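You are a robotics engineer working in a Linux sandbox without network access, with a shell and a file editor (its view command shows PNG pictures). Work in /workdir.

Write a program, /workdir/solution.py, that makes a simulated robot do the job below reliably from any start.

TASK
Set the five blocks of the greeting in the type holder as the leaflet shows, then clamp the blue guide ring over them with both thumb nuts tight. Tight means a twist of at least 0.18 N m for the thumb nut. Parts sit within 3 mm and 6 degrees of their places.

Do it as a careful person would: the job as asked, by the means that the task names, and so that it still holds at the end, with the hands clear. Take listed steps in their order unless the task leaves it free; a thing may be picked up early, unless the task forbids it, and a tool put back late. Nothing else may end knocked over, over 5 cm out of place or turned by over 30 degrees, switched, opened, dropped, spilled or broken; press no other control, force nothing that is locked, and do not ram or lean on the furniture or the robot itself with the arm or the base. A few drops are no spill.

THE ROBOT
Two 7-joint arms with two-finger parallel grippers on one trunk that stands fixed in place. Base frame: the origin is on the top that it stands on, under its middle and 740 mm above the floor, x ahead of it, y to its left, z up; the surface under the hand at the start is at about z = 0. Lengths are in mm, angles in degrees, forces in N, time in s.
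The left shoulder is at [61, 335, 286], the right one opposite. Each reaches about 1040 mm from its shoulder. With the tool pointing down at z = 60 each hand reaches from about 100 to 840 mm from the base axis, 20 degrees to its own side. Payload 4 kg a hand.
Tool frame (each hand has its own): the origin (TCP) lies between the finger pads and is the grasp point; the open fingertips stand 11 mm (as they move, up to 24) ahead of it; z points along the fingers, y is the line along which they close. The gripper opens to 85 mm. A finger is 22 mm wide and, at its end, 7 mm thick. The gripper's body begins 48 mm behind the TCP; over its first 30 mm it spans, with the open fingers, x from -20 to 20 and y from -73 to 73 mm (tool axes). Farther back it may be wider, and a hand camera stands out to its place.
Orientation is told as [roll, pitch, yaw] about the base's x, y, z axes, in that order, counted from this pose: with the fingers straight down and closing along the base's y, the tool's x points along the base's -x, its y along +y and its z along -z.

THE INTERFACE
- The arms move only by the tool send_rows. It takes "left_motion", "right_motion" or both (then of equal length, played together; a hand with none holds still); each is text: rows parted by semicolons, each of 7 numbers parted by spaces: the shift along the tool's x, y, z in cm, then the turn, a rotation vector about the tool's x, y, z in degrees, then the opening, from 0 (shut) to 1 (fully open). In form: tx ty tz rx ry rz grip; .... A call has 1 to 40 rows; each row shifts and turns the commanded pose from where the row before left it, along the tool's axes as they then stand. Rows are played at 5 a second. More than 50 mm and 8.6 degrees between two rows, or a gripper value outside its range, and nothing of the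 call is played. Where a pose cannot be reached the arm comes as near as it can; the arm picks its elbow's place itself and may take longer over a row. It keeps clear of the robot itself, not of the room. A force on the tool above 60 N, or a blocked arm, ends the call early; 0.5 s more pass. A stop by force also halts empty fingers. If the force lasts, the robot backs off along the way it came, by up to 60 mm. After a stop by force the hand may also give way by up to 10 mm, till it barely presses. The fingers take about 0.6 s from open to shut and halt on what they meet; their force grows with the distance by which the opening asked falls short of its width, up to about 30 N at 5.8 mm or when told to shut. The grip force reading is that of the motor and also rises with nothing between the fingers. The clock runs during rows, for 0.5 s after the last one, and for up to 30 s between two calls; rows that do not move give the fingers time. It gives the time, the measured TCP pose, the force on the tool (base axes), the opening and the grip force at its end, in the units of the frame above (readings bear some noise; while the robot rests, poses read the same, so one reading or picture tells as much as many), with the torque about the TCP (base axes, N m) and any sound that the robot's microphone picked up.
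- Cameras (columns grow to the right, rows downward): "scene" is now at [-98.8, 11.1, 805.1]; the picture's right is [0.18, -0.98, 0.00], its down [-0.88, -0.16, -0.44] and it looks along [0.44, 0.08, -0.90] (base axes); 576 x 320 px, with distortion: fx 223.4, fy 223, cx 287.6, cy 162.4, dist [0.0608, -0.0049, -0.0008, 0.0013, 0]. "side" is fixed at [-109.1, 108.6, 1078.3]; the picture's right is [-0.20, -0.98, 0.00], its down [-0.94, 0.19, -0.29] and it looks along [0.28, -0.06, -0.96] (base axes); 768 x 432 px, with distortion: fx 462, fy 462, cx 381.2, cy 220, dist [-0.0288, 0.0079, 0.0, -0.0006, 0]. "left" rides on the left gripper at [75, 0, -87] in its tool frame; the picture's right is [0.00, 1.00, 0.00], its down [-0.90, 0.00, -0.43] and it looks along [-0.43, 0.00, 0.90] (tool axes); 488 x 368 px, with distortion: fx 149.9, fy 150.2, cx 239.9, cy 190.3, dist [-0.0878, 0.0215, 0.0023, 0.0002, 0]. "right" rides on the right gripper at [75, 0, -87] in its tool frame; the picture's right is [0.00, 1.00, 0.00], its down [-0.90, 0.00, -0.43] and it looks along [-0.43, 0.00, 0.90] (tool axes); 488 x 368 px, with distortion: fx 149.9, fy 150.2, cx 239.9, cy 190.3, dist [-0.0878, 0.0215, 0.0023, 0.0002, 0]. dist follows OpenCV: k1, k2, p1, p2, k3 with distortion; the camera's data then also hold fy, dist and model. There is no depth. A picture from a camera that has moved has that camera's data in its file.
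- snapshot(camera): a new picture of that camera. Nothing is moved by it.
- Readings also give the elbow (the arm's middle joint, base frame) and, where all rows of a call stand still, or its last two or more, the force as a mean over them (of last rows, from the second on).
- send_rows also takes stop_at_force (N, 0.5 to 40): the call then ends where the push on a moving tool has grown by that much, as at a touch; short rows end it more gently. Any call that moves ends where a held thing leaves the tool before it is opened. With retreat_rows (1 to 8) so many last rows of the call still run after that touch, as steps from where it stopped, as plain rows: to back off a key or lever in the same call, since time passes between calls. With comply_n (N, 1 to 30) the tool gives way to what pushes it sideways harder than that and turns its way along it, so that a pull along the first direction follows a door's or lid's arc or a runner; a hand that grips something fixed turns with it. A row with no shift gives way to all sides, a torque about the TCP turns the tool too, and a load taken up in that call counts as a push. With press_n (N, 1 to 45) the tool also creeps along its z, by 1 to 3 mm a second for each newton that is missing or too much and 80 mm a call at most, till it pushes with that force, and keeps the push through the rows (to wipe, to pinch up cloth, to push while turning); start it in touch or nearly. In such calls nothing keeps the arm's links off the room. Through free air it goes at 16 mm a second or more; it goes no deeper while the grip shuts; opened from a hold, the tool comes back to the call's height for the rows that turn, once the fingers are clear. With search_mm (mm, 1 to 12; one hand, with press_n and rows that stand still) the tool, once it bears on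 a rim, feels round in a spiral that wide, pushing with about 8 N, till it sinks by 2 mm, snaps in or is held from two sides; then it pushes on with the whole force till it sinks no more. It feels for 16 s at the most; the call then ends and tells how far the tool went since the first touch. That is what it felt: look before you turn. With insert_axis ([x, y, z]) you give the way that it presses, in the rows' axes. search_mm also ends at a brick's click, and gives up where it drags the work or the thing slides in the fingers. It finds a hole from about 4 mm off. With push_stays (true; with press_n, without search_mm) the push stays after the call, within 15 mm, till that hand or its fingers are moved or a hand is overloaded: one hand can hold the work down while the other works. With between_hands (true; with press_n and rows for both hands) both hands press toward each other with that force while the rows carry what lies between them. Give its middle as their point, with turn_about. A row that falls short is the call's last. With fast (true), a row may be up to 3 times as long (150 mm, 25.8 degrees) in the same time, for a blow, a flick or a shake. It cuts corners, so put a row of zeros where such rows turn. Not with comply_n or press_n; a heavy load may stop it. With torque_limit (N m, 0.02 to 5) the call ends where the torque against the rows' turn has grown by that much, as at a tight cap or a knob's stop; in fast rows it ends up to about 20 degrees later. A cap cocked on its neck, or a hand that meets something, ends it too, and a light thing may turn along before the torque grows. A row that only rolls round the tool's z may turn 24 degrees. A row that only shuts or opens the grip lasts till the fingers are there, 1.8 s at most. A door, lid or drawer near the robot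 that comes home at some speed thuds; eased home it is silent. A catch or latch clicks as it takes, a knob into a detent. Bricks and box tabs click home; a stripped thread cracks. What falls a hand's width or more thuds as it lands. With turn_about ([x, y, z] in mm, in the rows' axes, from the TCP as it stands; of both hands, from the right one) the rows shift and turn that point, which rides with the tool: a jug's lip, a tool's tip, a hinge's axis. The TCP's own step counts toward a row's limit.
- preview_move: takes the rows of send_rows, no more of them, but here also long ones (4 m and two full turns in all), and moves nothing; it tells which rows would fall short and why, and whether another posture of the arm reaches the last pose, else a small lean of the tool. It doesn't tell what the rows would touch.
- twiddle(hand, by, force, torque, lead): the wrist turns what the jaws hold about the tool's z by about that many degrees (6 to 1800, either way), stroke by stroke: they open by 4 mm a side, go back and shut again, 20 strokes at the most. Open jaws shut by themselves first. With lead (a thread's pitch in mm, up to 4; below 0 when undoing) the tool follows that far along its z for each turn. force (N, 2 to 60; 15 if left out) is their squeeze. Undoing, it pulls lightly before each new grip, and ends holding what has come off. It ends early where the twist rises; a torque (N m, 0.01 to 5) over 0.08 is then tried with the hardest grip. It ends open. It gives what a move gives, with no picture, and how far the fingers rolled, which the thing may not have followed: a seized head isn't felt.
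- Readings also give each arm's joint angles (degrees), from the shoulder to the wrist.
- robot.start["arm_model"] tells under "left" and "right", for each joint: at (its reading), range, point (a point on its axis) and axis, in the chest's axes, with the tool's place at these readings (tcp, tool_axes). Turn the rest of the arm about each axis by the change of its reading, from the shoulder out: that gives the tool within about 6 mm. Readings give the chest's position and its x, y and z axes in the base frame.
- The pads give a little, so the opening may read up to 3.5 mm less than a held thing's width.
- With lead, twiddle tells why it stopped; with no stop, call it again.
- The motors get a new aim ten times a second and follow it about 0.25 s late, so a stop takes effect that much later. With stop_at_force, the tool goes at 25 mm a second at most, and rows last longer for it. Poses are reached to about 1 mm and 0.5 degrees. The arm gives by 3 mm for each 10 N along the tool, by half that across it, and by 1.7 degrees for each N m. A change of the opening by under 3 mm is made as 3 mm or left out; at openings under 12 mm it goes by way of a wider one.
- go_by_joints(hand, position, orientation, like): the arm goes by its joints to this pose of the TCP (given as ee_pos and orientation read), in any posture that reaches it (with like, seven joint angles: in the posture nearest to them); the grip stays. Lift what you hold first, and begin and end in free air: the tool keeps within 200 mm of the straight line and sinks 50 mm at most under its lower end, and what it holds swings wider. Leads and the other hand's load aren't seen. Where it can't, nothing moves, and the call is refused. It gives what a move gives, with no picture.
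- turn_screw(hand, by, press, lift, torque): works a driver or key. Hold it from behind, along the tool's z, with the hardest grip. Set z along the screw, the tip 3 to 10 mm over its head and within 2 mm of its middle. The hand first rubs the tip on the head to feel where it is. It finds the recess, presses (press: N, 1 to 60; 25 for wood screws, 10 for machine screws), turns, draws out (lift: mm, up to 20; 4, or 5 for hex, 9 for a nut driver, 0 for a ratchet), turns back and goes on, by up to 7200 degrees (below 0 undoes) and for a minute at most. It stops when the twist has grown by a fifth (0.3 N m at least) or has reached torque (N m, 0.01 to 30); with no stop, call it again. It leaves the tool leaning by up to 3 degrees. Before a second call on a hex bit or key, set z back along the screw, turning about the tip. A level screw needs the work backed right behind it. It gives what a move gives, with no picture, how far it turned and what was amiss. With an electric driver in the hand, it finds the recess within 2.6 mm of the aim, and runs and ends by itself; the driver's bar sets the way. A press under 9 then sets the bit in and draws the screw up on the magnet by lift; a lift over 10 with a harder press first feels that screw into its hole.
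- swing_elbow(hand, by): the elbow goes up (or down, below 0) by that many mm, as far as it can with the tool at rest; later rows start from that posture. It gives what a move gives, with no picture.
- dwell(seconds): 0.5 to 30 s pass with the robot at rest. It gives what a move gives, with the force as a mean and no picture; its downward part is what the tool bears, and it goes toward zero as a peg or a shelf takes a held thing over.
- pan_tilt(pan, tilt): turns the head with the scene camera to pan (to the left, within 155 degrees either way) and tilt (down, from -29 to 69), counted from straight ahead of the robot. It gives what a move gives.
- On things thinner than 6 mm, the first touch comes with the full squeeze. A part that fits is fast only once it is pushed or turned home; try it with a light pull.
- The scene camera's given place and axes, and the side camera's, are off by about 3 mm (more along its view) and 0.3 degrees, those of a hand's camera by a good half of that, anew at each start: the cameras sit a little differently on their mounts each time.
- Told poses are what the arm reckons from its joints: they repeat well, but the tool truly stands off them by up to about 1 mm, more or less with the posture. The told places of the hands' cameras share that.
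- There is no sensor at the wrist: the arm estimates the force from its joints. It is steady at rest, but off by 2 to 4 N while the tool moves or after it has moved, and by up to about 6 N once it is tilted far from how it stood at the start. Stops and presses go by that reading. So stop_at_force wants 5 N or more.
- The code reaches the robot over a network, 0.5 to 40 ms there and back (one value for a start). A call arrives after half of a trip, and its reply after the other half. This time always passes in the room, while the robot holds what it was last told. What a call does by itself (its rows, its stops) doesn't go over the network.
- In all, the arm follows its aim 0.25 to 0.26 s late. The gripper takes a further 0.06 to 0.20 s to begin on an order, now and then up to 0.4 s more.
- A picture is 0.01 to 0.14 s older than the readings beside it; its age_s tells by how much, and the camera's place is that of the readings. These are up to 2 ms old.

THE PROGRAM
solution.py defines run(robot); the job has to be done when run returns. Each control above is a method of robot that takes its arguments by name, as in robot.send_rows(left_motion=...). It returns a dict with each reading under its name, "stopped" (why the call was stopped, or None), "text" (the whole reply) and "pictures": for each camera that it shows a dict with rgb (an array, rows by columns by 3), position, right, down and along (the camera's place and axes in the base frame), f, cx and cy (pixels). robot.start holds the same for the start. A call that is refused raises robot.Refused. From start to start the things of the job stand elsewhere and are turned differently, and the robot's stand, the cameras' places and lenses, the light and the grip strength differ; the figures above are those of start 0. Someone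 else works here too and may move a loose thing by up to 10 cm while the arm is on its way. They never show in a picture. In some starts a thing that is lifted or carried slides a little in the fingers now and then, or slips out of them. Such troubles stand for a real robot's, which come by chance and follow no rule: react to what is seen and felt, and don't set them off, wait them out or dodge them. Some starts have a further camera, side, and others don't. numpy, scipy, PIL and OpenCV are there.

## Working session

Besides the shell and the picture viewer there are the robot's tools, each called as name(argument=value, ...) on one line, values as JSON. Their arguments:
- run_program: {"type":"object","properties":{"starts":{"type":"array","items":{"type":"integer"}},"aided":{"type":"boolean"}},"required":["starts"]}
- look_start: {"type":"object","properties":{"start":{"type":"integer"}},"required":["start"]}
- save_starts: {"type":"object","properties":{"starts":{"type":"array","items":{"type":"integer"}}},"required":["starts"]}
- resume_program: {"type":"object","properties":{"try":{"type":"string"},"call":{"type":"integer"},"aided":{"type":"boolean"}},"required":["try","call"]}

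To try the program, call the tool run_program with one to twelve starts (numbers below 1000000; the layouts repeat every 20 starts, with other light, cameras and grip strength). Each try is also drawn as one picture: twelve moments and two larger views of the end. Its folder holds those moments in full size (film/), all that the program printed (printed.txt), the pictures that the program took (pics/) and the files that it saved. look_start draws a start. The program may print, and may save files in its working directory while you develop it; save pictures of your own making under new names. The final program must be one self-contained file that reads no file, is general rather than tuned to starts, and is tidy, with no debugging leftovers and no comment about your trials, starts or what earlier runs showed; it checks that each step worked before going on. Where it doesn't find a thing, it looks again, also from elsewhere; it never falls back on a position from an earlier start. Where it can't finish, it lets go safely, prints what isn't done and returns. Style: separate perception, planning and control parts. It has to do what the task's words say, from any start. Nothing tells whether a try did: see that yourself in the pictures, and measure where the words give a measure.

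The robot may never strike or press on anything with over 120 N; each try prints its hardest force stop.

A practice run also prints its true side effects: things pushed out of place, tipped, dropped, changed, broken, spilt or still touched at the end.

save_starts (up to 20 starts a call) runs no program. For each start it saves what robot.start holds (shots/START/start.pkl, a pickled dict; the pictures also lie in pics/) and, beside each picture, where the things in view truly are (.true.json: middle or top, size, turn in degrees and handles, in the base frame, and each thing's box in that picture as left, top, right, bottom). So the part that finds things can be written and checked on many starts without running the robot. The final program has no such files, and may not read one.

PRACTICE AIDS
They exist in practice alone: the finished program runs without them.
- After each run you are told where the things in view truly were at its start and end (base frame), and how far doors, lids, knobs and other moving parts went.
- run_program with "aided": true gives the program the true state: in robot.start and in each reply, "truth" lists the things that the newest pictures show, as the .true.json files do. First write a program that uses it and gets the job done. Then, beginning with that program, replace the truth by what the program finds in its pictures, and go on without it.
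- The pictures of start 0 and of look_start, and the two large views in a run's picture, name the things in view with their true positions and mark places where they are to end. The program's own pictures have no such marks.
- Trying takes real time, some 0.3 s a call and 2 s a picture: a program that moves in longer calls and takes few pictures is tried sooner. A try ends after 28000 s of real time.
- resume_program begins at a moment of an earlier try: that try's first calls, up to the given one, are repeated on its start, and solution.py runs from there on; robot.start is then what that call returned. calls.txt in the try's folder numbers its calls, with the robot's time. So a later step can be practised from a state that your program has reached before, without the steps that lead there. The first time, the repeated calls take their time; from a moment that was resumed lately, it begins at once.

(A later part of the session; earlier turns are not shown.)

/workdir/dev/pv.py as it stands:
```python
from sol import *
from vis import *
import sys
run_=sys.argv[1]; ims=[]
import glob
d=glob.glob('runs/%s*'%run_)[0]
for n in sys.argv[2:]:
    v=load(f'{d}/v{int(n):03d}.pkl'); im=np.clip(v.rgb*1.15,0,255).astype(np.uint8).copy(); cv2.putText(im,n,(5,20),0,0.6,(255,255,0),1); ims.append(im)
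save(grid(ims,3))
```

```bash
cd /workdir && cat src/e_world.py src/d_stray.py
```

```text
# ======================================================================================
# Perception: what is known to be where
# ======================================================================================

CLOSE_RANGE = 235.0         # from farther than this a small thing is noted but not told apart
GOOD_MISFIT, SURE_MISFIT = 0.15, 0.09
SEAT_TOLERANCE = 2.2
RING_FREEDOM = np.array([30.0, 30.0, 10.0, 3.0, 3.0, 30.0])
REST_POINTS = np.array([(x, y, REST_TOP) for x in (26, -26) for y in range(-45, 46, 5)], float)
HALF_TURN = Pose.level((0, 0, 0), 180.0)


@dataclass(eq=False)
class Thing:
    kind: str               # a block's name, "nut", "ring", "rest", "holder" or "unknown"
    pose: Pose
    view: View = None       # the close view that the pose was last measured in; without one the thing is only a hint
    radius: float = 0.0     # of an unknown thing
    sureness: float = 0.0   # that a block's print is read the right way up; of other things, that they are there
    placed: bool = False
    astray: bool = False    # it may lie anyhow, so that one picture doesn't tell its pose
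    visits: int = 0

    def doubt(self):
        self.view, self.placed, self.astray, self.visits = None, False, True, 0


def reading_sureness(view, name, pose, misfit):
    """How much better a block fits this way round than the other; below zero if it fits worse."""
    return 2 * np.log(fit_standing(view, name, pose @ HALF_TURN, (True,))[1] / misfit)


def identify(view, island):
    """(kind, pose, misfit) of the upright block or nut that best explains an island or a part of it."""
    found = []
    centre = view.on_level(island.pixels.mean(0), BLOCK_HEIGHT)
    for likeness, name, pose in glyph_guesses(view, centre, island.radius)[:2]:
        if likeness > 0.65:
            found.append((name, *fit_standing(view, name, pose)))
    brass = island.pixels[(view.masks["brass"][island.pixels[:, 1], island.pixels[:, 0]] > 0.5) | (island.radius < 20)]
    if len(brass) > 25:
        pose = Pose(view.on_level(brass.mean(0), NUT_HEIGHT - 3) - UP * (NUT_HEIGHT / 2 - 3))
        found.append(("nut", *fit_standing(view, "nut", pose, (False, False, True))))
    note("identify", island.centre.round(), int(island.area), [(k, round(m, 3)) for k, _, m in found])  #dbg
    return min(found, key=lambda f: f[2], default=(None, None, 1.0))


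def is_close(view, point, extra=0.0):
    """Whether a hand's camera looks down on a point from near by."""
    sight = point - view.camera.p
    return view.tool is not None and np.linalg.norm(sight) < CLOSE_RANGE + extra and apart(point, view.camera.p) < extra - 1.15 * sight[2]


def level_at(pose, z):
    return Pose.level((*pose.p[:2], z), pose.yaw)


def rest_shown(view, pose):
    """How much wood a picture shows in the place of a ring's rest that stands under this pose."""
    return view.mask_at("warm", level_at(pose, 0.0)(REST_POINTS)).mean()


def level_ring(view, pose):
    """For a ring that lies about level on the table or on its rest, the exact pose; else None."""
    z = RING_THICK + REST_TOP * (pose.p[2] > (10.0 if rest_shown(view, pose) > 0.3 else 14.0))
    slack = 8.0 if view.camera is view.told else 3.5
    return level_at(pose, z) if pose.tilt < 3.5 and abs(pose.p[2] - z) < slack else None


def upper_face(kind):
    if kind == "ring":
        return RING_POINTS
    return corners(kind)[corners(kind)[:, 2] > 0] * [0.7, 0.7, 1.0]


def is_gone(view, thing):
    """Whether the picture shows bare table in the place of a small thing."""
    if np.linalg.norm(thing.pose.p - view.camera.p) > (400 if view.tool else 1400):
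        return False
    spread = 5.0 if thing.kind != "unknown" and view.tool else 14.0
    points = thing.pose.p + np.array([(x, y, 0) for x in (-1, -0.5, 0, 0.5, 1) for y in (-1, -0.5, 0, 0.5, 1)]) * spread
    return view.mask_at("table", points).min() > 0.5


def has_left(views, thing):
    """Whether the pictures show neither a part's upper face nor another part over it."""
    points = thing.pose(upper_face(thing.kind))
    shown = np.concatenate([view.mask_at("print", points)[view.sees(points)] for view in views])
    return shown.size > 0 and shown.mean() < 0.85


def sits_at(views, kind, pose):
    """Whether the pictures show a block or the ring in just this pose."""
    if kind == "ring":
        found = fit_ring(views, pose, RING_FREEDOM)
        return found is not None and np.linalg.norm(pose.step_to(found) / [1, 1, 1, 1.3, 1.3, 1.3]) < SEAT_TOLERANCE
    marks = [find_mark(view, kind, pose, 4.0) for view in views if view.sees(pose(upper_face(kind))).all()]
    note("sits", kind, [(round(likeness, 2), shift[:2].round(1).tolist()) for likeness, shift in marks])  #dbg
    return bool(marks) and all(likeness > 0.65 and np.linalg.norm(shift) < SEAT_TOLERANCE for likeness, shift in marks)


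class World:
    """The things on the table, kept up to date by every picture that it is shown."""

    def __init__(self, leaflet):
        self.leaflet = leaflet
        self.things = []
        self.shunned = []       # tool poses in which taking a thing has not worked
        self.table = np.zeros(table_map(20.0).shape[:2], bool)

    def all(self, kind, placed=False):
        return [t for t in self.things if t.kind == kind and t.placed == placed]

    def one(self, kind, placed=False):
        return next(iter(self.all(kind, placed)), None)

    @property
    def holder(self):
        return self.one("holder")

    @property
    def to_do(self):
        return list((Counter(PARTS) - Counter(t.kind for t in self.things if t.placed)).elements())

    @property
    def missing(self):
        """The kinds of the things that are not accounted for."""
        return list((Counter(("holder", *PARTS)) - Counter(t.kind for t in self.things if t.placed or t.view)).elements())

    @property
    def fallen(self):
        """Strays that have not been measured yet."""
        return [t for t in self.things if t.astray and t.view is None]

    @property
    def is_clamped(self):
        return self.one("nut", placed=True) is not None

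    def forget(self, things):
        self.things = [t for t in self.things if t not in things]

    def replace(self, thing):
        self.forget([t for t in self.things if t.kind == thing.kind])
        self.things.append(thing)

    def on_table(self, points, margin):
        """Whether points lie well inside the hull of the table that has been seen, and not behind the leaflet's foot."""
        sides = ConvexHull(table_map(20.0)[self.table][:, :2]).equations
        along, behind, _ = np.moveaxis(self.leaflet.inverse()(points), -1, 0)
        inside = (np.asarray(points)[..., :2] @ sides[:, :2].T + sides[:, 2]).max(-1) < -margin
        return inside & ((behind < 0) | (np.abs(along) > LEAFLET_WIDTH / 2 + 0.6 * behind))

    def observe_table(self, view):
        self.table |= ndimage.binary_opening(view.mask_at("table", table_map(20.0)) > 0.9, np.ones((3, 3)))

    def observe(self, view, held=None):
        self.observe_table(view)
        if view.tool is not None:
            self.observe_leaflet(view)
        self.observe_holder(view)
        if held != "ring" and not self.one("ring", placed=True):
            self.observe_ring(view)
        self.observe_small_things(view)

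    def observe_leaflet(self, view):
        def foot(eye):
            edges = Edges.line((15 - LEAFLET_WIDTH / 2, 0, 0), (LEAFLET_WIDTH / 2 - 15, 0, 0), (0, -1, 0), PAPER, 5.0)
            return edges.only(np.linalg.norm(edges.points - eye, axis=1) < 300)

        if len(foot(self.leaflet.inverse()(view.camera.p)).points) > 30:
            fit = fit_edges([view], foot, self.leaflet, np.array([10.0, 10.0, 0.01, 0.01, 0.01, 1.0]))
            if fit.share > 0.7 and fit.count > 25:
                self.leaflet = fit.pose

    def fit_holder(self, view, pose):
        shape = partial(holder_shape, ringed=bool(self.one("ring", placed=True)))
        fit = fit_edges([view.blinded(view.blind + view.masks["print"])], shape, level_at(pose, 0.0), ON_TABLE, (9, 5, 3, 1.5, 1.5))
        note("holder fit", ps(fit.pose), round(fit.share, 2), fit.count, round(fit.spread))  #dbg
        return fit

    def observe_holder(self, view):
        holder = self.holder
        if holder and is_close(view, holder.pose.p, 30.0) and view.sees(holder.pose(PLATE_POINTS)).sum() > 2:
            fit = self.fit_holder(view, holder.pose)
            if fit.is_sure:
                self.move_holder(fit.pose, view)
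            if fit.share > 0.6 or fit.share > 0.4 and slide(fit.pose, holder.pose) < 1.5:
                return
            holder.view, holder.sureness = None, 0.0
        elif holder and view.mask_at("table", holder.pose(PLATE_POINTS)).mean() > 0.45:
            holder.view, holder.sureness = None, 0.0
        elif holder and holder.view:
            return
        for guess, score in guess_holder(view):
            fit = self.fit_holder(view, guess) if is_close(view, guess.p, 30.0) else None
            sure = fit is not None and fit.is_sure
            elsewhere = holder is None or apart(guess.p, holder.pose.p) > 12 and score > holder.sureness
            if sure or elsewhere and score > 1.33:
                if holder is None:
                    self.things.append(Thing("holder", guess))
                self.move_holder(fit.pose if sure else guess, view if sure else None, score)
                return

    def move_holder(self, pose, view, sureness=0.0):
        """The holder keeps the way round that it had, and what is in it goes along."""
        holder = self.holder
        if abs(wrap(pose.yaw - holder.pose.yaw)) > 90:
            pose = pose @ HALF_TURN
        for thing in self.things:
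            if thing.placed:
                thing.pose = pose @ holder.pose.inverse() @ thing.pose
        holder.pose, holder.view, holder.sureness, holder.visits = pose, view, sureness, 0

    def observe_ring(self, view):
        ring = self.one("ring")
        guesses = [guess for guess in guess_ring(view, REST_TOP + RING_THICK) if self.on_table(guess.p, 30.0)]
        if ring and ring.astray:
            if ring.view is None and guesses and apart(ring.pose.p, guesses[0].p) > 60:
                ring.pose = guesses[0]
            return
        shown = ring is not None and view.sees(ring.pose(RING_POINTS)).mean() > 0.6
        if shown and view.mask_at("table", ring.pose(RING_POINTS)).mean() > 0.5:
            self.forget([ring])
            ring, shown = None, False
        for guess in ([ring.pose] if shown else []) + guesses:
            pose = is_close(view, guess.p, 30.0) and fit_ring([view], guess, RING_FREEDOM)
            pose = pose and level_ring(view, pose)
            if pose:
                self.move_ring(view, Thing("ring", pose, view))
                return
        if guesses and (ring is None or shown and view.mask_at("blue", ring.pose(RING_POINTS)).mean() < 0.5):
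            self.move_ring(view, Thing("ring", guesses[0], visits=ring.visits if ring else 0))

    def move_ring(self, view, ring):
        """The rest is known from the ring that lies on it."""
        self.replace(ring)
        rest = self.one("rest")
        if rest is None or rest_shown(view, ring.pose) > max(rest_shown(view, rest.pose), 0.3):
            self.replace(Thing("rest", level_at(ring.pose, 0.0)))

    def observe_small_things(self, view):
        small = [t for t in self.things if t.kind in SMALL + ("unknown",)]
        self.forget([t for t in small if not t.placed and t not in self.fallen and is_gone(view, t)])
        known = self.all("rest") + [t for t in self.things if t.kind in SMALL and (t.placed or (t.view if t.astray else self.track(view, t)))]
        for _ in range(3):
            count = len(known)
            for island in small_things(view, [points for thing in known for points in thing_hulls(thing, 1.15)]):
                if not self.on_table(island.centre, 15.0) or not island.whole:
                    continue
                kind, pose, misfit = identify(view, island) if is_close(view, island.centre) else (None, None, 1.0)
                if misfit < self.tolerated_misfit(kind):
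                    known.append(self.add_part(view, kind, pose, misfit))
                elif view.tool is None or is_close(view, island.centre, 70.0):
                    self.add_unknown(view, island)
            if len(known) == count:
                break

    def tolerated_misfit(self, kind):
        """A find has to fit well if the thing is thought to be elsewhere, or if anything may lie anyhow.
        One picture doesn't tell whether a fallen nut is upside down."""
        if kind not in self.to_do or kind == "nut" and any(thing.kind == kind for thing in self.fallen):
            return 0.0
        return GOOD_MISFIT if kind in self.missing and not self.fallen else SURE_MISFIT

    def track(self, view, thing):
        """Measure a known part anew where it was. Tells whether it is still there."""
        if not (is_close(view, thing.pose.p) and view.sees(thing.pose(corners(thing.kind)), 0.0).all()):
            return False
        pose, misfit = fit_standing(view, thing.kind, thing.pose)
        step = thing.pose.step_to(pose)
        note("track", thing.kind, step[[0, 1, 5]].round(1), round(misfit, 3))  #dbg
        if misfit > GOOD_MISFIT or np.linalg.norm(step[:3]) > 5 or abs(step[5]) > 6:
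            return False
        self.update_part(view, thing, pose, misfit)
        return True

    @staticmethod
    def update_part(view, thing, pose, misfit):
        thing.pose, thing.view, thing.visits = pose, view, 0
        if thing.kind != "nut" and thing.sureness < 2:
            thing.sureness += reading_sureness(view, thing.kind, pose, misfit)
            note("sureness", thing.kind, round(thing.sureness, 2))  #dbg
            if thing.sureness < 0:
                thing.pose, thing.sureness = pose @ HALF_TURN, -thing.sureness

    def add_part(self, view, kind, pose, misfit):
        thing = Thing(kind, pose)
        self.update_part(view, thing, pose, misfit)
        self.forget([t for t in self.things if t.kind in SMALL and not t.placed and thing_solids(thing)[0].distance(t.pose.p) < 5])
        self.forget([t for t in self.all("unknown") if apart(t.pose.p, pose.p) < 8 + half_size(kind)[0]])
        self.forget(self.all(kind) if kind != "nut" else [])
        self.things.append(thing)
        return thing

    def add_unknown(self, view, island):
        ring = self.one("ring")
        if ring and apart(ring.pose.p, island.centre) < 62 and not is_close(view, island.centre):
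            return
        if self.holder and np.all(np.abs(self.holder.pose.inverse()(island.centre)[:2]) < np.array(PLATE) / 2):
            return
        parts = view.shadow([t.pose(corners(t.kind) * 1.3) for t in self.things if t.kind in SMALL])
        if parts[island.pixels[:, 1], island.pixels[:, 0]].mean() > 0.6:
            return
        thing = next((t for t in self.all("unknown") if apart(t.pose.p, island.centre) < 22), None)
        if thing is None:
            self.things.append(Thing("unknown", Pose(island.centre), radius=min(island.radius, 30.0), sureness=island.shore))
            return
        if is_close(view, island.centre):
            thing.pose, thing.radius = Pose(island.centre), min(island.radius, 30.0)
        thing.sureness += island.shore

    def check_placed(self, views):
        """Doubt the parts in the holder that the pictures don't show in their seats."""
        for thing in self.things:
            if thing.placed and not sits_at(views, thing.kind, thing.pose):
                thing.doubt()

    def free_covered_seats(self):
        """The middle row and the ring have to come off again if a part that goes in before them is not in its seat."""
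        for thing in self.things:
            if thing.placed and thing.kind in ("lovely", "ring") and set(self.to_do) & set(PARTS[:PARTS.index(thing.kind)]):
                thing.placed, thing.astray, thing.view = False, True, self.holder.view

    def sort_out(self, views, centre):
        """Account for the missing parts round a point, from pictures taken on all sides of it."""
        near = [t for t in self.things if t.kind in PARTS + ("unknown",) and apart(t.pose.p, centre) < STRAY_RANGE]
        for thing in near:
            measured = thing.view or thing.placed and not self.is_clamped
            lost = thing.kind in SMALL and not thing.placed and thing.view not in views and apart(thing.pose.p, centre) < STRAY_RANGE / 2
            if measured and (thing.astray or lost or has_left(views, thing)):
                thing.doubt()
        while thing := self.find_seated(views) or self.find_stray(views, centre):
            hints = [t for t in self.all(thing.kind) + self.all("unknown") if t.view is None]
            self.forget([t for t in hints if t in near or t.astray or t.kind == thing.kind != "nut"])
            self.things.append(thing)
            note("found", thing.kind, ps(thing.pose), thing.placed, thing.astray)  #dbg
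        for thing in self.things:
            if thing.astray and thing.view is views[0] and apart(thing.pose.p, centre) > STRAY_RANGE / 2:
                thing.doubt()

    def find_seated(self, views):
        """A missing block, or the ring, that sits where it belongs; or None."""
        for kind in self.missing if self.holder and self.holder.view in views else ():
            if kind in SEATS and sits_at(views, kind, self.holder.pose @ SEATS[kind]):
                return Thing(kind, self.holder.pose @ SEATS[kind], placed=True)
        return None

    def find_stray(self, views, centre):
        """The missing part that explains most of what no known thing does, or None."""
        known = [t for t in self.things if t.view or t.placed or t.kind in ("holder", "rest")]
        results = {kind: StraySearch(views, kind, centre, known, self.on_table).run() for kind in dict.fromkeys(self.missing) if kind != "holder"}
        if not any(results.values()):
            return None
        kind = max(filter(results.get, results), key=lambda k: results[k][0])
        pose = results[kind][1]
        if kind == "ring":
            pose = fit_ring(views, pose, RING_FREEDOM) or pose
            level = level_ring(views[0], pose)
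            return Thing(kind, level or pose, views[0], astray=level is None)
        standing = level_at(pose, half_size(kind)[2])
        if pose.tilt < 5 and abs(pose.p[2] - standing.p[2]) < 2.5:
            for thing in (Thing(kind, standing), Thing(kind, standing @ HALF_TURN)):
                if self.track(views[0], thing):
                    return thing
        return Thing(kind, pose, views[0], astray=True)


# ======================================================================================
# Perception: a thing that has fallen and may lie anyhow, from pictures taken all round it
# ======================================================================================

STRAY_RANGE = 90.0          # how far from the point that the pictures aim at it is looked for
QUARTER_TURNS = [(0, 0, 0), (180, 0, 0), (90, 0, 0), (0, 90, 0)]


def box_skin(half, step):
    rows = []
    for axis, sign in FACES:
        points = list(itertools.product(*([sign * h] if i == axis else spaced(h, step) for i, h in enumerate(half))))
        normal = np.eye(3)[axis] * sign * 4 * np.prod(half) / half[axis] / len(points)
        rows += [np.r_[point, normal] for point in points]
    return np.array(rows)


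def turned_skin(profile, step):
    """The profile is a list of (radius, height) that has the outside on its left."""
    rows = []
    for a, b in itertools.pairwise(np.array(profile)):
        shares = spaced(0.5, step / np.linalg.norm(b - a)) + 0.5
        for radius, z in a + np.outer(shares, b - a):
            angles = spaced(180.0, np.degrees(step / radius))
            out, up = (b - a)[::-1] * [-1, 1] * 2 * np.pi * radius / len(shares) / len(angles)
            rows += [np.r_[radius * heading(angle) + z * UP, out * heading(angle) + up * UP] for angle in angles]
    return np.array(rows)


@lru_cache(maxsize=None)
def skin(kind):
    """Points spread over a thing, and their outward normals, each as long as the area that it stands for."""
    if kind == "ring":
        tab = box_skin(np.array([TAB_END - RING_OUTER, TAB_WIDTH, RING_THICK]) / 2, 5.0)
        rows = [tab + [s * (TAB_END + RING_OUTER) / 2, 0, -RING_THICK / 2, 0, 0, 0] for s in (1, -1)]
        profile = [(RING_INNER, -RING_THICK), (RING_INNER, 0), (RING_OUTER, 0), (RING_OUTER, -RING_THICK), (RING_INNER, -RING_THICK)]
        rows = np.vstack(rows + [turned_skin(profile, 5.0)])
    elif kind == "nut":
        top, shoulder = NUT_HEIGHT / 2, NUT_HEIGHT / 2 - NUT_HEAD
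        rows = turned_skin([(NUT_BORE, top), (NUT_RADIUS, top), (NUT_RADIUS, shoulder), (NUT_NECK, shoulder), (NUT_NECK, -top), (NUT_BORE, -top)], 2.6)
    else:
        rows = box_skin(half_size(kind), 2.5 + BLOCK_LENGTH[kind] / 60)
    return rows[:, :3], rows[:, 3:]


def colour_of(kind):
    return "blue" if kind == "ring" else "warm"


def thing_hulls(thing, growth=1.0):
    """Point sets whose hulls cover a wooden, brass or blue thing."""
    if thing.kind == "rest":
        return [thing.pose(centre + CORNER_SIGNS * (half + 25 * (growth - 1))) for centre, half in REST_BARS]
    return [thing.pose(points * growth) for points in hulls(thing.kind)]


class Relief:
    """The height of the known things round a point. They are made a little slimmer, so that a stray may lean on them."""

    def __init__(self, centre, things):
        self.step, line, levels = 1.5, spaced(2 * STRAY_RANGE, 1.5), np.arange(1.0, 70.0)
        self.corner = centre[:2] + line[0]
        grid = np.stack(np.meshgrid(line, line, indexing="ij"), -1) + centre[:2]
        self.heights = np.zeros(grid.shape[:2])
        for solid in (solid for thing in things for solid in thing_solids(thing)):
            near = np.linalg.norm(grid - solid.pose.p[:2], axis=-1) < np.linalg.norm(solid.half) + solid.rounding
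            columns = np.pad(grid[near], ((0, 0), (0, 1)))[:, None] + np.outer(levels, UP)
            self.heights[near] = np.maximum(self.heights[near], ((solid.distance(columns) < -0.9) * (levels + 1)).max(1))

    def gap(self, points):
        """How high points are above it."""
        cells = np.clip(np.round((points[..., :2] - self.corner) / self.step).astype(int), 0, len(self.heights) - 1)
        return points[..., 2] - self.heights[cells[..., 0], cells[..., 1]]


class Witness:
    """What one picture says of a stray: 1 where its colour shows and no known thing explains that, -1 where it doesn't show."""

    def __init__(self, view, kind, things, relief, on_table):
        self.view, colour = view, colour_of(kind)
        rays = view.rays(np.moveaxis(np.indices(view.blind.shape)[::-1], 0, -1))
        slopes = rays / np.minimum(rays[..., 2:], -1e-3)
        floor = np.zeros(view.blind.shape)
        for z in np.arange(1.0, 48.0, 2.0):
            floor[relief.gap(view.camera.p + slopes * (z - view.camera.p[2])) < 0] = z
        alike = [points for t in things if t.kind != "holder" and colour_of(t.kind) == colour for points in thing_hulls(t, 1.06)]
        on_wood = np.where(view.masks["brass"], 0.6, -0.3) if kind == "nut" else 0.0
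        before_table = on_table(view.camera.p - slopes * view.camera.p[2], 0.0)
        says = np.where(view.masks[colour], np.where(view.shadow(alike), on_wood, before_table), -1.0)
        says *= view.sees(view.camera.p + slopes * (15.0 - view.camera.p[2]))
        self.maps = np.dstack([cv2.GaussianBlur(says, (0, 0), 1.0), floor, inkiness(view.rgb)]).astype(np.float32)

    def at(self, points):
        """For rows of points: what it says of them, whether no known thing hides them, and their inkiness."""
        pixels = self.view.project(points).astype(np.float32)
        says, floor, ink = np.moveaxis(cv2.remap(self.maps, pixels, None, cv2.INTER_LINEAR), -1, 0)
        open_to_it = points[..., 2] > floor - 2.0
        return says * open_to_it, open_to_it, ink


class StraySearch:
    """Finds the pose in which a thing covers most of its unexplained colour and least of any other, while it rests on something."""

    def __init__(self, views, kind, centre, things, on_table):
        self.kind, self.centre = kind, centre
        self.relief = Relief(centre, things)
        self.witnesses = [Witness(view, kind, things, self.relief, on_table) for view in views]
        self.points, self.normals = skin(kind)
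        self.section = np.linalg.norm(self.normals, axis=1).sum() / 4
        self.random = np.random.default_rng(0)

    def placed(self, p, R):
        return p[:, None] + self.points @ R.transpose(0, 2, 1)

    def areas(self, p, R):
        """For each pose, witness and point of the skin: the area that it shows, times what the witness says."""
        points, areas = self.placed(p, R), []
        for witness in self.witnesses:
            sight = np.einsum("ni,nij->nj", witness.view.camera.p - p, R)
            facing = np.maximum(sight / np.linalg.norm(sight, axis=1, keepdims=True) @ self.normals.T, 0)
            areas.append(facing * witness.at(points)[0] / len(self.witnesses))
        return np.stack(areas, 1)

    def rate(self, p, R):
        gap = self.relief.gap(self.placed(p, R)).min(1)
        return self.areas(p, R).sum((1, 2)) / self.section - 0.05 * np.maximum(np.abs(gap - 0.5) - 1.0, 0)

    def rested(self, p, R):
        return p - np.outer(self.relief.gap(self.placed(p, R)).min(1), UP)

    def seeds(self):
        """Points that show the unexplained colour from all sides."""
        points = self.centre * [1, 1, 0] + self.random.uniform((-STRAY_RANGE, -STRAY_RANGE, 0), (STRAY_RANGE, STRAY_RANGE, 55), (300, 300, 3))
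        says = np.array([witness.at(points)[0] for witness in self.witnesses])
        return points[(says.mean(0) > 0.3) & (says.min(0) > -0.4) & (self.relief.gap(points) > 0)]

    def climb(self, seeds, R, may_tilt):
        """Let many poses improve by ever smaller random steps, and keep ever fewer of them. Gives the best score and pose."""
        inner = self.random.choice(self.points, len(R)) * (1.0 if self.kind == "ring" else self.random.random((len(R), 1)))
        p = self.rested(self.random.choice(seeds, len(R)) - np.einsum("nij,nj->ni", R, inner), R)
        scores = self.rate(p, R)
        ways = np.r_[1, 1, 1, np.array([may_tilt, may_tilt, 1]) * 70 / np.linalg.norm(self.points, axis=1).max()]
        for size, count in ((6, 120), (4, 60), (3, 30), (2, 16), (1.4, 10), (0.9, 6), (0.5, 3)):
            keep = np.argsort(-scores)[:count]
            p, R, scores = p[keep], R[keep], scores[keep]
            for _ in range(5):
                parents = np.tile(np.arange(count), max(5, 120 // count))
                steps = self.random.normal(size=(len(parents), 6)) * ways * size * (self.random.random((len(parents), 6)) < 0.6)
                new_R = np.vstack([R, Rotation.from_rotvec(steps[:, 3:], degrees=True).as_matrix() @ R[parents]])
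                new_p = np.vstack([p, p[parents] + steps[:, :3]])
                new_scores = np.r_[scores, self.rate(new_p[count:], new_R[count:])]
                best = new_scores.reshape(-1, count).argmax(0) * count + np.arange(count)
                p, R, scores = new_p[best], new_R[best], new_scores[best]
        best = scores.argmax()
        return scores[best], Pose(p[best], R[best])

    def run(self, count=2500):
        """The area that the stray explains and its pose, or None. A pose flat on a face is preferred."""
        seeds = self.seeds()
        if len(seeds) < 12:
            return None
        yaws = Rotation.from_rotvec(np.outer(self.random.uniform(0, 360, count), UP), degrees=True)
        faces = Rotation.from_rotvec(self.random.choice(QUARTER_TURNS[:1] if self.kind == "ring" else QUARTER_TURNS, count), degrees=True)
        tilts = Rotation.from_rotvec(self.random.normal(size=(count, 3)) * (14 if self.kind == "ring" else 40), degrees=True)
        flat_score, flat = self.climb(seeds, (yaws * faces).as_matrix(), False)
        score, pose = self.climb(seeds, (tilts * yaws * faces).as_matrix(), True)
        note("stray", self.kind, len(seeds), "flat %.3f" % flat_score, ps(flat), "free %.3f" % score, ps(pose))  #dbg
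        if flat_score > score - 0.025:
            score, pose = flat_score, Pose(self.rested(flat.p[None], flat.R[None])[0], flat.R)
        areas = self.areas(pose.p[None], pose.R[None])
        note("stray purity %.2f" % (areas.sum() / np.abs(areas).sum()))  #dbg
        if score < 0.15 or areas.sum() < 0.72 * np.abs(areas).sum():
            return None
        return score * self.section, self.print_up(pose) if self.kind in BLOCK_LENGTH else pose

    def print_up(self, pose):
        """Of the poses in which a block takes up the same room, the one that has the print where ink shows, or else out of sight."""
        half = half_size(self.kind)
        middle = np.array([[(x, y, half[2]) for x in spaced(4.0, 1.0) for y in spaced(3.0, 1.0)]])

        def ink_shown(option):
            total = 0.0
            for witness in self.witnesses:
                sight = witness.view.camera.p - option(UP * half[2])
                says, open_to_it, ink = witness.at(option(middle))
                weight = max(option.R[:, 2] @ sight / np.linalg.norm(sight) - 0.2, 0.0)
                total += weight * np.mean(open_to_it * (says > -0.2) * (np.minimum(ink, 0.2) - 0.045))
            note("ink", ps(option), round(total, 3))  #dbg
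            return total

        turns = [(0, 0, 0), (0, 180, 0)] + ([(0, 90, 0), (0, -90, 0)] if half[0] == half[2] else [])
        return max((pose @ Pose(R=turn(vector)) for vector in turns), key=ink_shown)
```

```bash
cd /workdir && cat src/c_block.py src/d_scene.py dev/dbg.py; python3 dev/pv.py 022_start21 1306 1317 1330
```

```text
# ======================================================================================
# Perception: blocks and nuts, by drawing the part and comparing the drawing with the picture
# ======================================================================================

GLYPH_STEP = 0.5
GLYPH_SHADES = " .+#"
GLYPHS = {
    "a": """
|              |
|    .......   |
|  .+##++++#+  |
| .+###+...#+. |
| .###+.   ..  |
| .####.       |
| .####++..    |
| .####++##+.  |
| .####..+###+ |
| .###+  .####.|
| .####   +###.|
| +####. .+###.|
|.+####+++###+ |
|.+++++.+++++. |
""",
    "have": """
|                                                     .... |
|                                                    +###+ |
|                                                   .####. |
|                                                   .####  |
|                                                   .####  |
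|                                                   .####  |
|    ....      ...         .      ......       ......####  |
|  .+###++.  .+##.  ..++++++.  +####+###.    .+###+++####  |
| +###++###. .+##.   .+####+  +####. .+#+.  .+###++++####  |
|.###+  +###. .+#.   .+###+   +###.   .++.  .###+.  .####  |
|+###.  ####+  +#+. .+####.  .####.        .+###+.  .+###  |
|+###+.+####+  .+#+..+###+   .####+....   ..+###+....####  |
|.+##++######.  .++++####.   .#####++++++...+###+...+####  |
|......+#####.   ++++###+    .+###+++####+..+###+...+####. |
|       ####+.   .######.    .+###...+####..+###+...+####  |
|      .####+    .+####+      ####. .+####...###+.  .###+  |
|      +###+      .####.     .####+..+####. .####. .+####  |
|.+++++###+       .###+      .####+++####+..+####+..+####+ |
|.++++++++         .#+       .+++++++++++.  ++++++...+++#+.|
|   .               .                ...        ..         |
|                                                          |
|                                                          |
|                                                          |
|                                                          |
""",
    "heart": """
|    ..+++.       ..++...    |
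|   .+#####++.   .+######+   |
|  .#########+  +#########+  |
|  ###########+++##########. |
| +########################+ |
| +#########################.|
| +#########################.|
| +#########################.|
| .########################+ |
|  +#######################. |
|   +#####################+  |
|   .####################+   |
|     +#################+    |
|      +###############+     |
|       +############+.      |
|        .##########+        |
|         .+#######+         |
|           +#####.          |
|            +###.           |
|             +#+            |
|             .+.            |
|                            |
""",
    "day": """
|                                              |
|                               ......         |
|                              .+###++.        |
|                              .+####.         |
|                               +###+          |
|                               +###+          |
|                               +###+          |
| ....   ......     ........    +####+....     |
|.++++. .++##++.  .+#######+.  .+####+++##+.   |
|.+##+. .+####++..+####+.+##+. .+###+..+####.  |
| .+++.  +####+..+####+   .+.   +###+   .####. |
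|  +++. .+###+.  +####.         +###+    +###+ |
|  .+#+..####+   .####++...    .+###+    +###+ |
|  .+##+####+.   .#####+##++.  .+###+.   +###+ |
|   .+######+    .####+.+####. .+###+.   +###+ |
|   .+#####+.    +####.  +###+..+###+.  .+###+ |
|    .+####+.    .####.  +####..+###+.  .+###. |
|    .+####.     +####+..+####..+####.  +###+. |
|     .+##+.    .+#####+#####++++####+++###+.  |
|      +##+     .++++++++##++..++###++###++.   |
|      .+#.                     ..........     |
|      .+#+                                    |
|       .++. ...                               |
|        +++++++                               |
|        .++###+                               |
|         ..+..                                |
""",
    "lovely": """
|                                                                        |
|                 ....                                              ...  |
|                +###+.                                            ++#++.|
|               .+###+.                                           .+####.|
|                +###.                                             +###+ |
|                +###.                                             +###+ |
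|               .+###.                                             +###+ |
| ...   ......  .+###.       ..      ...     .         ......      +###+ |
|.+#+. .++####+..+###.   .+#+##++   .+#+.   .+####+. .+######+..  .+###+ |
|.##+.  .#####+..+###.  .+###++##+. .+#+.   .#####+..+###++####+. .+###+ |
| .#+   .####+. .+###.  +###. .###+  .#+.   .####+  +###+..+###+. .+###+ |
|  ++.  +####.. .+###. .####. .####.  +#+   +####. .+###+..+####. .+###+.|
|  ++. .+###+.. .+###. .####+.+####+  .#+  .####+  .####+..+####+..+###+ |
|  .++..####... .+###. .+####+#####.  .++. +###+.  .####+..+####+..+###+ |
|   ++++###+... .+###.  ...++.+####.   .+++####.   .####+..+####+..+###+ |
|   .+#####.    .+###.         ####.    +#####+     +###+  .####+..+###+ |
|    +####+.    .+###.        .####.    .#####.     +###+  .####.  +###+ |
|    .####.     .+###+        +###+      +###+      .###+..+###+   +###+.|
|     +##+.    .+#####. ...+++###+       .###.       +###++###+.  .#####.|
|     .#+.     .+####+....+++##+.         +#+         .++++++.    .+++++.|
|     .++.      ..        ....                                           |
|      ++.   ..                                                          |
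|      .++.  ++                                                          |
|       .++.+#+.                                                         |
|        +####+.                                                         |
|         ++++.                                                          |
""",
}

PIXEL_BLUR = 0.75
FACES = [(axis, sign) for axis in range(3) for sign in (1, -1)]


def glyph(name, blur):
    """Ink cover of a block's face and a little more, blurred by so many mm."""
    rows = GLYPHS[name].strip("\n").split("\n")
    ink = np.array([[GLYPH_SHADES.index(c) for c in row.strip("|")] for row in rows], np.float32) / 3
    face = np.array([BLOCK_WIDTH, BLOCK_LENGTH[name]]) / GLYPH_STEP
    margins = [(int(m), int(m)) for m in (face - ink.shape) / 2 + 2]
    return ndimage.gaussian_filter(np.pad(ink, margins), blur / GLYPH_STEP)


def shade_steps(place, count):
    """Weights that blend so many shades along a place that runs from -1 to 1."""
    return np.maximum(1 - np.abs((np.clip(place, -1, 1) + 1) / 2 * (count - 1) - np.arange(count)[:, None]), 0)


class Patch:
    """The pixels round a part, in two colour channels in which the ground behind it is blank.
    On a mixed ground, what lies just outside the part's outline is taken to go on behind it."""

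    def __init__(self, view, kind, pose, mixed=False, border=4):
        self.view, self.kind = view, kind
        outline = view.project(pose(corners(kind)))
        size = np.array(view.rgb.shape[1::-1]) - 1
        low = np.clip(np.floor(outline.min(0)) - border, 0, size).astype(int)
        high = np.clip(np.ceil(outline.max(0)) + border, 0, size).astype(int)
        pixels = np.mgrid[low[0]:high[0] + 1, low[1]:high[1] + 1].reshape(2, -1).T
        sides = ConvexHull(outline).equations
        outside = (pixels @ sides[:, :2].T + sides[:, 2]).max(1)
        pixels, outside = pixels[outside < border], outside[outside < border]
        self.usable = (outside < 0).sum() > 40 and (outside > 2.2).sum() > 10
        if not self.usable:
            return
        self.rays = view.rays(pixels)
        self.flat = (self.rays @ view.camera.R)[:, :2] * view.focal[0]
        colour = view.rgb[pixels[:, 1], pixels[:, 0]]
        ground = np.flatnonzero(outside > 2.2)
        blank = np.median(colour[ground], 0) + 1.0
        self.values = colour @ np.linalg.qr(np.c_[blank, [1.0, 0.0, 0.0], [0.0, 1.0, 0.0]])[0][:, 1:]
        self.behind = self.values[ground[cKDTree(pixels[ground]).query(pixels)[1]]] * mixed
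        self.strength = np.sqrt((self.values[outside < 0] ** 2).mean())
        self.pixel_size = (pose.p - view.camera.p) @ view.camera.R[:, 2] / view.focal[0]
        if kind in BLOCK_LENGTH:
            self.ink = glyph(kind, 0.6 * PIXEL_BLUR * self.pixel_size)

    def flatten(self, points):
        q = (points - self.view.camera.p) @ self.view.camera.R
        return q[:, :2] / q[:, 2:] * self.view.focal[0]

    def cover(self, outline):
        """How much of each pixel a convex outline covers."""
        q = self.flatten(outline)
        sides = np.roll(q, -1, 0) - q
        inward = sides[:, ::-1] * [-1, 1] / (np.linalg.norm(sides, axis=1, keepdims=True) + 1e-9)
        inward *= np.sign(inward[0] @ (q.mean(0) - q[0]))
        inside = (self.flat @ inward.T - (q * inward).sum(1)) / PIXEL_BLUR
        if len(q) > 4:
            return ndtr(inside.min(1))
        inside = ndtr(inside)
        return np.maximum(inside[:, 0] + inside[:, 2] - 1, 0) * np.maximum(inside[:, 1] + inside[:, 3] - 1, 0)

    def draw_block(self, pose):
        """Layers whose colours are left open: a few shades on each face, and the marks on top of them."""
        half = half_size(self.kind)
        eye, rays = pose.inverse()(self.view.camera.p), self.rays @ pose.R
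        faces, marks = [], []
        for axis, sign in FACES:
            if sign * eye[axis] <= half[axis]:
                continue
            face = np.insert(np.array([(-1.0, -1.0), (1.0, -1.0), (1.0, 1.0), (-1.0, 1.0)]), axis, sign, 1)
            cover = self.cover(pose(face * half))
            towards = np.minimum(sign * rays[:, axis], -1e-3) * sign
            spot = eye + rays * ((sign * half[axis] - eye[axis]) / towards)[:, None]
            along, printed = (2 if axis == 0 else 0), (axis, sign) == (2, 1)
            faces += list(cover * shade_steps(spot[:, along] / half[along], 3 if printed else 2))
            if printed:
                middle = (np.array(self.ink.shape) - 1) / 2
                at = [middle[0] - spot[:, 1] / GLYPH_STEP, middle[1] + spot[:, 0] / GLYPH_STEP]
                marks.append(cover * ndimage.map_coordinates(self.ink, at, order=1))
        return faces, marks

    def draw_nut(self, pose):
        eye = pose.inverse()(self.view.camera.p)
        up, down = UP * NUT_HEIGHT / 2, UP * (NUT_HEIGHT / 2 - NUT_HEAD)
        rim = np.array([heading(bearing(eye) + a) for a in np.arange(-90, 270, 10)])
        reach = np.degrees(np.arccos(min(NUT_RADIUS / max(np.hypot(*eye[:2]), 1e-6), 1.0)))
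        near = np.array([heading(bearing(eye) + a) for a in np.linspace(-1, 1, 15) * max(reach, 1.0)])
        far = np.array([heading(bearing(eye) + 180 + a) for a in np.linspace(-1, 1, 23) * (180 - max(reach, 2.0))])
        top = self.cover(pose(NUT_RADIUS * rim + up))
        whole = self.cover(pose(np.vstack([NUT_RADIUS * near + down, NUT_RADIUS * far + up]))) if reach > 3 else top
        middle, *ends = self.flatten(pose(np.array([up, up + NUT_RADIUS * rim[0], up + NUT_RADIUS * rim[9]])))
        across, along = np.linalg.lstsq(np.transpose(ends - middle), (self.flat - middle).T, rcond=None)[0]
        faces = [*(top * shade_steps(along, 2)), *(np.maximum(whole - top, 0) * shade_steps(across, 4))]
        return faces, [top * np.clip(across, -1, 1), self.cover(pose(NUT_BORE * rim[::2] + up))]

    def residuals(self, pose):
        faces, marks = self.draw_nut(pose) if self.kind == "nut" else self.draw_block(pose)
        layers = np.array(faces + marks).T
        values = self.values - self.behind * (1 - np.sum(faces, 0))[:, None]
        colours = np.linalg.solve(layers.T @ layers + 1e-2 * np.eye(layers.shape[1]), layers.T @ values)
        return values - layers @ colours

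    def misfit(self, pose):
        """What the drawing leaves unexplained, as a share of what is there."""
        return float(np.sqrt((self.residuals(pose) ** 2).mean()) / max(self.strength, 1.0))


def fit_standing(view, kind, pose, mixed=(False, True)):
    """Refine the pose of an upright block or nut. Gives the pose and the misfit."""
    start, freedom = pose, np.array([30.0, 30.0, 0.02, 0.01, 0.01, 0.01 if kind == "nut" else 30.0])
    for ground in mixed:
        patch = Patch(view, kind, pose, ground)
        if not patch.usable:
            return pose, 1.0
        scatter = 0.12 * patch.strength + 2.0
        pose = pose.nudged(solve(lambda x: (patch.residuals(pose.nudged(x)).ravel() / scatter,
                                            start.step_to(pose.nudged(x)) / freedom), 6))
    return pose, patch.misfit(pose)


def inkiness(colour):
    """About zero for bare wood in any light, and higher where it is printed."""
    red, green, blue = np.moveaxis(colour, -1, 0)
    return np.maximum((red - green - 0.36 * (red - blue)) / (red + green + 20), -0.05)


def find_mark(view, kind, pose, reach):
    """Look for a block's print or a nut's bore in the plane of its upper face. Gives the likeness and the shift in that plane."""
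    face = pose @ Pose(UP * half_size(kind)[2])
    blur = 0.8 * np.linalg.norm(face.p - view.camera.p) / view.focal[0]
    if kind == "nut":
        mark = ndtr((NUT_BORE - GLYPH_STEP * np.hypot(*np.mgrid[-12:13, -12:13])) / blur)
    else:
        mark = glyph(kind, blur)[4:-4, 4:-4]
    ys, xs = (spaced(GLYPH_STEP * size / 2 + reach, GLYPH_STEP) for size in mark.shape)
    colour = view.sample(view.project(face(np.stack([*np.meshgrid(xs, -ys), np.zeros((len(ys), len(xs)))], -1))))
    shown = -np.log(colour[..., :2].sum(-1) + 30) if kind == "nut" else inkiness(colour)
    likeness = cv2.matchTemplate(shown.astype(np.float32), mark.astype(np.float32), cv2.TM_CCOEFF_NORMED)
    likeness = cv2.resize(likeness, None, fx=5, fy=5, interpolation=cv2.INTER_CUBIC)
    row, column = np.unravel_index(likeness.argmax(), likeness.shape) - (np.array(likeness.shape) - 1) / 2
    return float(likeness.max()), np.array([column, -row, 0.0]) * GLYPH_STEP / 5


def glyph_guesses(view, centre, radius):
    """(likeness, name, pose) of upright blocks near a point of the plane of their faces, the best first."""
    line = np.arange(-int(radius + 24), int(radius + 24) + 1.0)
    square = np.stack([*np.meshgrid(line, -line), np.zeros((len(line), len(line)))], -1)
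    pixels = view.project(centre + square)
    red, green, _ = np.moveaxis(view.sample(pixels), -1, 0)
    redness = np.maximum((red - green) / (red + green + 20), 0.05).astype(np.float32)
    redness += np.random.default_rng(0).normal(0, 0.01, redness.shape).astype(np.float32)
    blur = 0.8 * np.linalg.norm(centre - view.camera.p) / view.focal[0]
    inks = {name: cv2.resize(glyph(name, blur), None, fx=GLYPH_STEP, fy=GLYPH_STEP, interpolation=cv2.INTER_AREA) for name in GLYPHS}
    best, middle = {}, (len(line) - 1) / 2
    for yaw in np.arange(0.0, 180.0, 7.5):
        turned = cv2.warpAffine(redness, cv2.getRotationMatrix2D((middle, middle), -yaw, 1.0), redness.shape, borderMode=cv2.BORDER_REFLECT)
        for name, ink in inks.items():
            for flip in (0, 2):
                likeness = cv2.matchTemplate(turned, np.rot90(ink, flip).copy(), cv2.TM_CCOEFF_NORMED)
                rows, columns = np.indices(likeness.shape) + (np.array(ink.shape)[:, None, None] - 1) / 2 - middle
                at = np.unravel_index(np.argmax(likeness - (np.hypot(rows, columns) > radius)), likeness.shape)
                if likeness[at] > best.get(name, (0.0,))[0]:
                    place = centre + turn(UP * yaw) @ [columns[at], -rows[at], -BLOCK_HEIGHT / 2]
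                    best[name] = (float(likeness[at]), name, Pose.level(place, yaw + 90 * flip))
    return sorted(best.values(), key=lambda guess: -guess[0])


# ======================================================================================
# Perception: finding things on the table
# ======================================================================================

LEAFLET_WIDTH, LEAFLET_HEIGHT, LEAFLET_LEAN, LEAFLET_DEPTH = 420.0, 265.0, 0.5, 193.0
MAP_LOW, MAP_HIGH = np.array([-120.0, -800.0]), np.array([950.0, 850.0])


def table_map(step):
    """Points of a grid over the table, by x and y."""
    xs, ys = (np.arange(low, high, step) for low, high in zip(MAP_LOW, MAP_HIGH))
    return np.stack([*np.meshgrid(xs, ys, indexing="ij"), np.zeros((len(xs), len(ys)))], -1)


def box_kernel(boxes, yaw, step):
    """A filter over the table map that takes the mean over turned boxes (x from, x to, y from, y to)."""
    reach = int(max(np.hypot(max(-b[0], b[1]), max(-b[2], b[3])) for b in boxes) / step) + 1
    grid = np.stack([*np.meshgrid(*[np.arange(-reach, reach + 1) * step] * 2, indexing="ij")], -1)
    x, y = np.moveaxis(grid @ turn(UP * yaw)[:2, :2], -1, 0)
    inside = sum((x >= b[0]) & (x <= b[1]) & (y >= b[2]) & (y <= b[3]) for b in boxes)
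    return (inside / inside.sum()).astype(np.float32)


def best_places(score_at, yaws, grid, count):
    """The highest peaks of a score over the table map and a list of turns."""
    scores = np.array([score_at(yaw) for yaw in yaws])
    best, which = scores.max(0), scores.argmax(0)
    peaks = np.argwhere(best == ndimage.maximum_filter(best, 7))
    peaks = sorted(map(tuple, peaks), key=lambda at: -best[at])[:count]
    return [(Pose.level(grid[at], yaws[which[at]]), float(best[at])) for at in peaks]


def leaflet_points(xs, heights):
    """Points on the leaflet's face. Its origin is the middle of its foot, and its y points to the wall."""
    return np.array([(x, z * LEAFLET_LEAN, z) for x in xs for z in heights])


def leaflet_score(views, pose):
    """High where the table is seen all round the leaflet's face but never through it, and the face is printed paper."""
    half = LEAFLET_WIDTH / 2
    along = np.linspace(6 - half, half - 6, 22)
    face = np.vstack([leaflet_points(along, (7, 14, 60, 110, 160, 240)), leaflet_points(along[[0, -1]], range(20, 160, 12))])
    foot = np.array([(x, -y, 0) for x in along for y in (5, 12)])
    beside = leaflet_points((-half - 6, -half - 16, half + 6, half + 16), (5, 20, 35, 50, 65, 80))

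    def table_at(points):
        return np.max([view.mask_at("table", pose(points)) for view in views], 0).mean()

    def printed(view):
        paper, ink = (view.mask_at(name, pose(face)).mean() for name in ("paper", "print"))
        return min(paper / 0.3, ink / 0.1, 1.0)

    return table_at(foot) + 0.5 * table_at(beside) - 3 * table_at(face) + 0.7 * max(map(printed, views))


def find_leaflet(views):
    """The leaflet's pose, or None."""
    step, half = 8.0, LEAFLET_WIDTH / 2
    grid = table_map(step)
    table = np.max([view.mask_at("table", grid) for view in views], 0)
    ahead = (grid[..., 0] > 200) & (np.linalg.norm(grid, axis=-1) < 850)

    def score_at(yaw):
        front, back, ends = (cv2.filter2D(table, -1, box_kernel(boxes, yaw, step)) for boxes in (
            [(-half, half, -24, 0)], [(-half, half, 0, 50)], [(-half - 40, -half, 0, 30), (half, half + 40, 0, 30)]))
        return (front + 0.4 * ends - 2 * back) * ahead * (grid @ heading(yaw + 90) > 0)

    found = []
    for pose, _ in best_places(score_at, np.arange(-170.0, -8.0, 3.0), grid, 8):
        score = leaflet_score(views, pose)
        for size in (16, 8, 8, 4, 4, 2, 2):
            for move in (*np.eye(3), *-np.eye(3)):
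                tried = pose @ Pose.level((2 * size * move[0], size * move[1], 0), size * move[2] / 4)
                new = leaflet_score(views, tried)
                if new > score:
                    pose, score = tried, new
        found.append((score, pose))
    score, pose = max(found, key=lambda f: f[0])
    return pose if score > 1.45 else None


def guess_holder(view):
    """Rough poses of dark plates of the holder's size with table round them, the likeliest first."""
    step, (a, b) = 6.0, np.array(PLATE) / 2
    grid = table_map(step) + UP * PLATE_TOP * 0.7
    table, grey = view.mask_at("table", grid), view.mask_at("dark", grid)

    def score_at(yaw):
        inside = cv2.filter2D(grey - table, -1, box_kernel([(-a, a, -b, b)], yaw, step))
        rim = [(-a, a, b, b + 18), (-a, a, -b - 18, -b), (a, a + 18, -b, b), (-a - 18, -a, -b, b)]
        return inside + cv2.filter2D(table - grey, -1, box_kernel(rim, yaw, step))

    return [(pose.shifted(-UP * pose.p[2]), score) for pose, score in best_places(score_at, np.arange(0.0, 180.0, 6.0), grid, 2) if score > 1.0]


@dataclass
class Island:
    """A patch of one colour in a picture."""
    pixels: np.ndarray
    places: np.ndarray      # of its pixels, on a level plane
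    area: float             # mm^2
    shore: float            # share of the pixels round it that show the table
    whole: bool             # neither cut by the picture's border nor by the gripper

    @property
    def centre(self):
        return self.places.mean(0)

    @property
    def radius(self):
        return float(np.linalg.norm(self.places - self.centre, axis=1).max())


def islands(view, colour, z, known=()):
    """The patches of a colour, apart from what lies within the hulls of the known point sets."""
    labels, _ = ndimage.label(view.masks[colour] * (1 - (view.shadow(known) | view.blind)), np.ones((3, 3)))
    found = []
    for number, (rows, columns) in enumerate(ndimage.find_objects(labels), 1):
        window = tuple(slice(max(s.start - 5, 0), s.stop + 5) for s in (rows, columns))
        own = labels[window] == number
        if not 3 <= own.sum() <= 20000:
            continue
        corner = np.array([window[1].start, window[0].start])
        pixels = np.argwhere(own)[:, ::-1] + corner
        if view.rays(pixels)[:, 2].max() > -0.35:
            continue
        places = view.on_level(pixels, z)
        steps = view.on_level(pixels.mean(0) + np.array([[0, 0], [1, 0], [0, 1]]), z)
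        area = len(pixels) * abs(np.cross(steps[1] - steps[0], steps[2] - steps[0])[2])
        distance = ndimage.distance_transform_edt(~ndimage.binary_fill_holes(own))
        shore = view.masks["table"][window][(distance > 2) & (distance <= 4)]
        found.append(Island(pixels, places, area, float(shore.mean()) if shore.size else 0.0, bool(view.sees(places, 0.0).all())))
    return found


def guess_ring(view, z):
    """Rough poses of blue patches of the ring's size."""
    poses = []
    for island in islands(view, "blue", z):
        if island.area > 2200 and 55 < island.radius < 110 and island.shore > 0.2:
            spread = island.places[:, :2] - island.centre[:2]
            poses.append(Pose.level(island.centre, bearing(np.linalg.svd(spread, full_matrices=False)[2][0])))
    return poses


def small_things(view, known=()):
    """Patches of wood or brass that are of a block's or a nut's size and stand on the table."""
    return [island for island in islands(view, "warm", 12.0, known)
            if 70 < island.area < 4500 and island.radius < 70 and island.shore > 0.3]




import pickle, time
np.set_printoptions(suppress=True, linewidth=200, precision=2)
QUIET = []
LOG = {'n': 0, 'calls': 0, 'truth': None, 't0': time.time(), 'robot': None}
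def note(*a):
    if not QUIET: print('   [%d]' % LOG['calls'], *a)
def show(a, tag=''):
    r = a.reply; e = a.aim.step_to(a.pose)
    print('%-8s' % tag, a.pose.p.round(1), 'err', e.round(1), 'F', r[a.side+'_wrist_force'], 'w', a.opening, 'q', r[a.side+'_joint angles'], (a.stopped or '')[:90], r['t'])
def packed(v):
    d = dict(v.__dict__); d['rgb'] = d['rgb'].astype(np.float16); d.pop('masks', None)
    for k in ('told', 'camera', 'tool'):
        if d[k] is not None: d[k] = (d[k].p, d[k].R)
    return d
def keep(v, name):
    pickle.dump(packed(v), open(name+'.pkl', 'wb')); return v
def load(name):
    d = pickle.load(open(name, 'rb')); v = View.__new__(View); d['rgb'] = balanced(d['rgb'].astype(np.float32))
    for k in ('told', 'camera', 'tool'):
        if d[k] is not None: d[k] = Pose(*d[k])
    d.setdefault('blind', np.zeros(d['rgb'].shape[:2], np.uint8))
    v.__dict__.update(d); return v
def log_view(v):
    v.truth = LOG['truth']
    keep(v, 'v%03d' % LOG['calls']); note('view', v.tool.p.round() if v.tool else '')
def true(r, name):
    t = [t for t in r['truth'] if t['name'].startswith({'a': 'shortest', 'nut': 'thumb', 'ring': 'guide', 'holder': 'type h', 'rest': 'ring rest'}.get(name, name))]
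    return [Pose.level(x['centre'], x['yaw']) for x in t]
def ps(P): return '%s yaw %.2f tilt %.2f' % (P.p.round(2), P.yaw, P.tilt)
def report(world):
    note('leaflet', ps(world.leaflet))
    for t in world.things: note('thing', t.kind, ps(t.pose), t.view is not None, round(t.sureness, 2))
def flat(o):
    if isinstance(o, Pose): return ('Pose', o.p, o.R)
    if isinstance(o, View): return ('View',)
    if isinstance(o, (Thing, World, Arm, Load, Grasp, Cell, Job)): return ('obj', type(o).__name__, {k: flat(v) for k, v in o.__dict__.items() if k not in ('robot', 'reply', 'troubles')})
    if isinstance(o, list): return [flat(v) for v in o]
    if isinstance(o, dict): return {k: flat(v) for k, v in o.items()}
    return o
def unflat(o, robot):
    if isinstance(o, tuple) and o and isinstance(o[0], str):
        if o[0] == 'Pose': return Pose(*o[1:])
        if o[0] == 'View': return View.__new__(View)
        if o[0] == 'obj':
            x = globals()[o[1]].__new__(globals()[o[1]]); x.__dict__.update({k: unflat(v, robot) for k, v in o[2].items()})
            if o[1] in ('Arm', 'Cell'): x.robot = robot
            if o[1] == 'Job': x.troubles = (Setback, robot.Refused)
            return x
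    if isinstance(o, list): return [unflat(v, robot) for v in o]
    if isinstance(o, dict): return {k: unflat(v, robot) for k, v in o.items()}
    return o
def checkpoint(job):
    pickle.dump(flat(job), open('cp%03d.pkl' % LOG['calls'], 'wb')); print('== checkpoint', LOG['calls'], job.to_do[:1], 'real %.0f' % (time.time()-LOG['t0']))
class Counted:
    def __init__(self, robot): self.robot = robot; self.start = robot.start; self.Refused = robot.Refused
    def __getattr__(self, name):
        f = getattr(self.robot, name)
        def call(**k):
            LOG['calls'] += 1
            r = f(**k)
            if r.get('stopped') and "row's line" not in r['stopped']: note('STOP', r['stopped'][:200])
            if name == 'snapshot' and r.get('truth'): LOG['truth'] = r['truth']
            for line in r.get('text', '').split('\n'):
                if any(w in line.lower() for w in ('sound', 'heard', 'thud', 'crack', 'click')): note('SOUND', line[:200])
            for key in r:
                if 'sound' in key or 'hear' in key or 'micro' in key: note('SOUND', key, r[key])
            return r
        return call
plain_run = run
def run(robot):
    plain_run(Counted(robot))
def peek(arm, tag=''):
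    v = arm.snapshot(); log_view(v); note('peek', tag, arm.opening, arm.reply[arm.side + '_wrist_force'])
```

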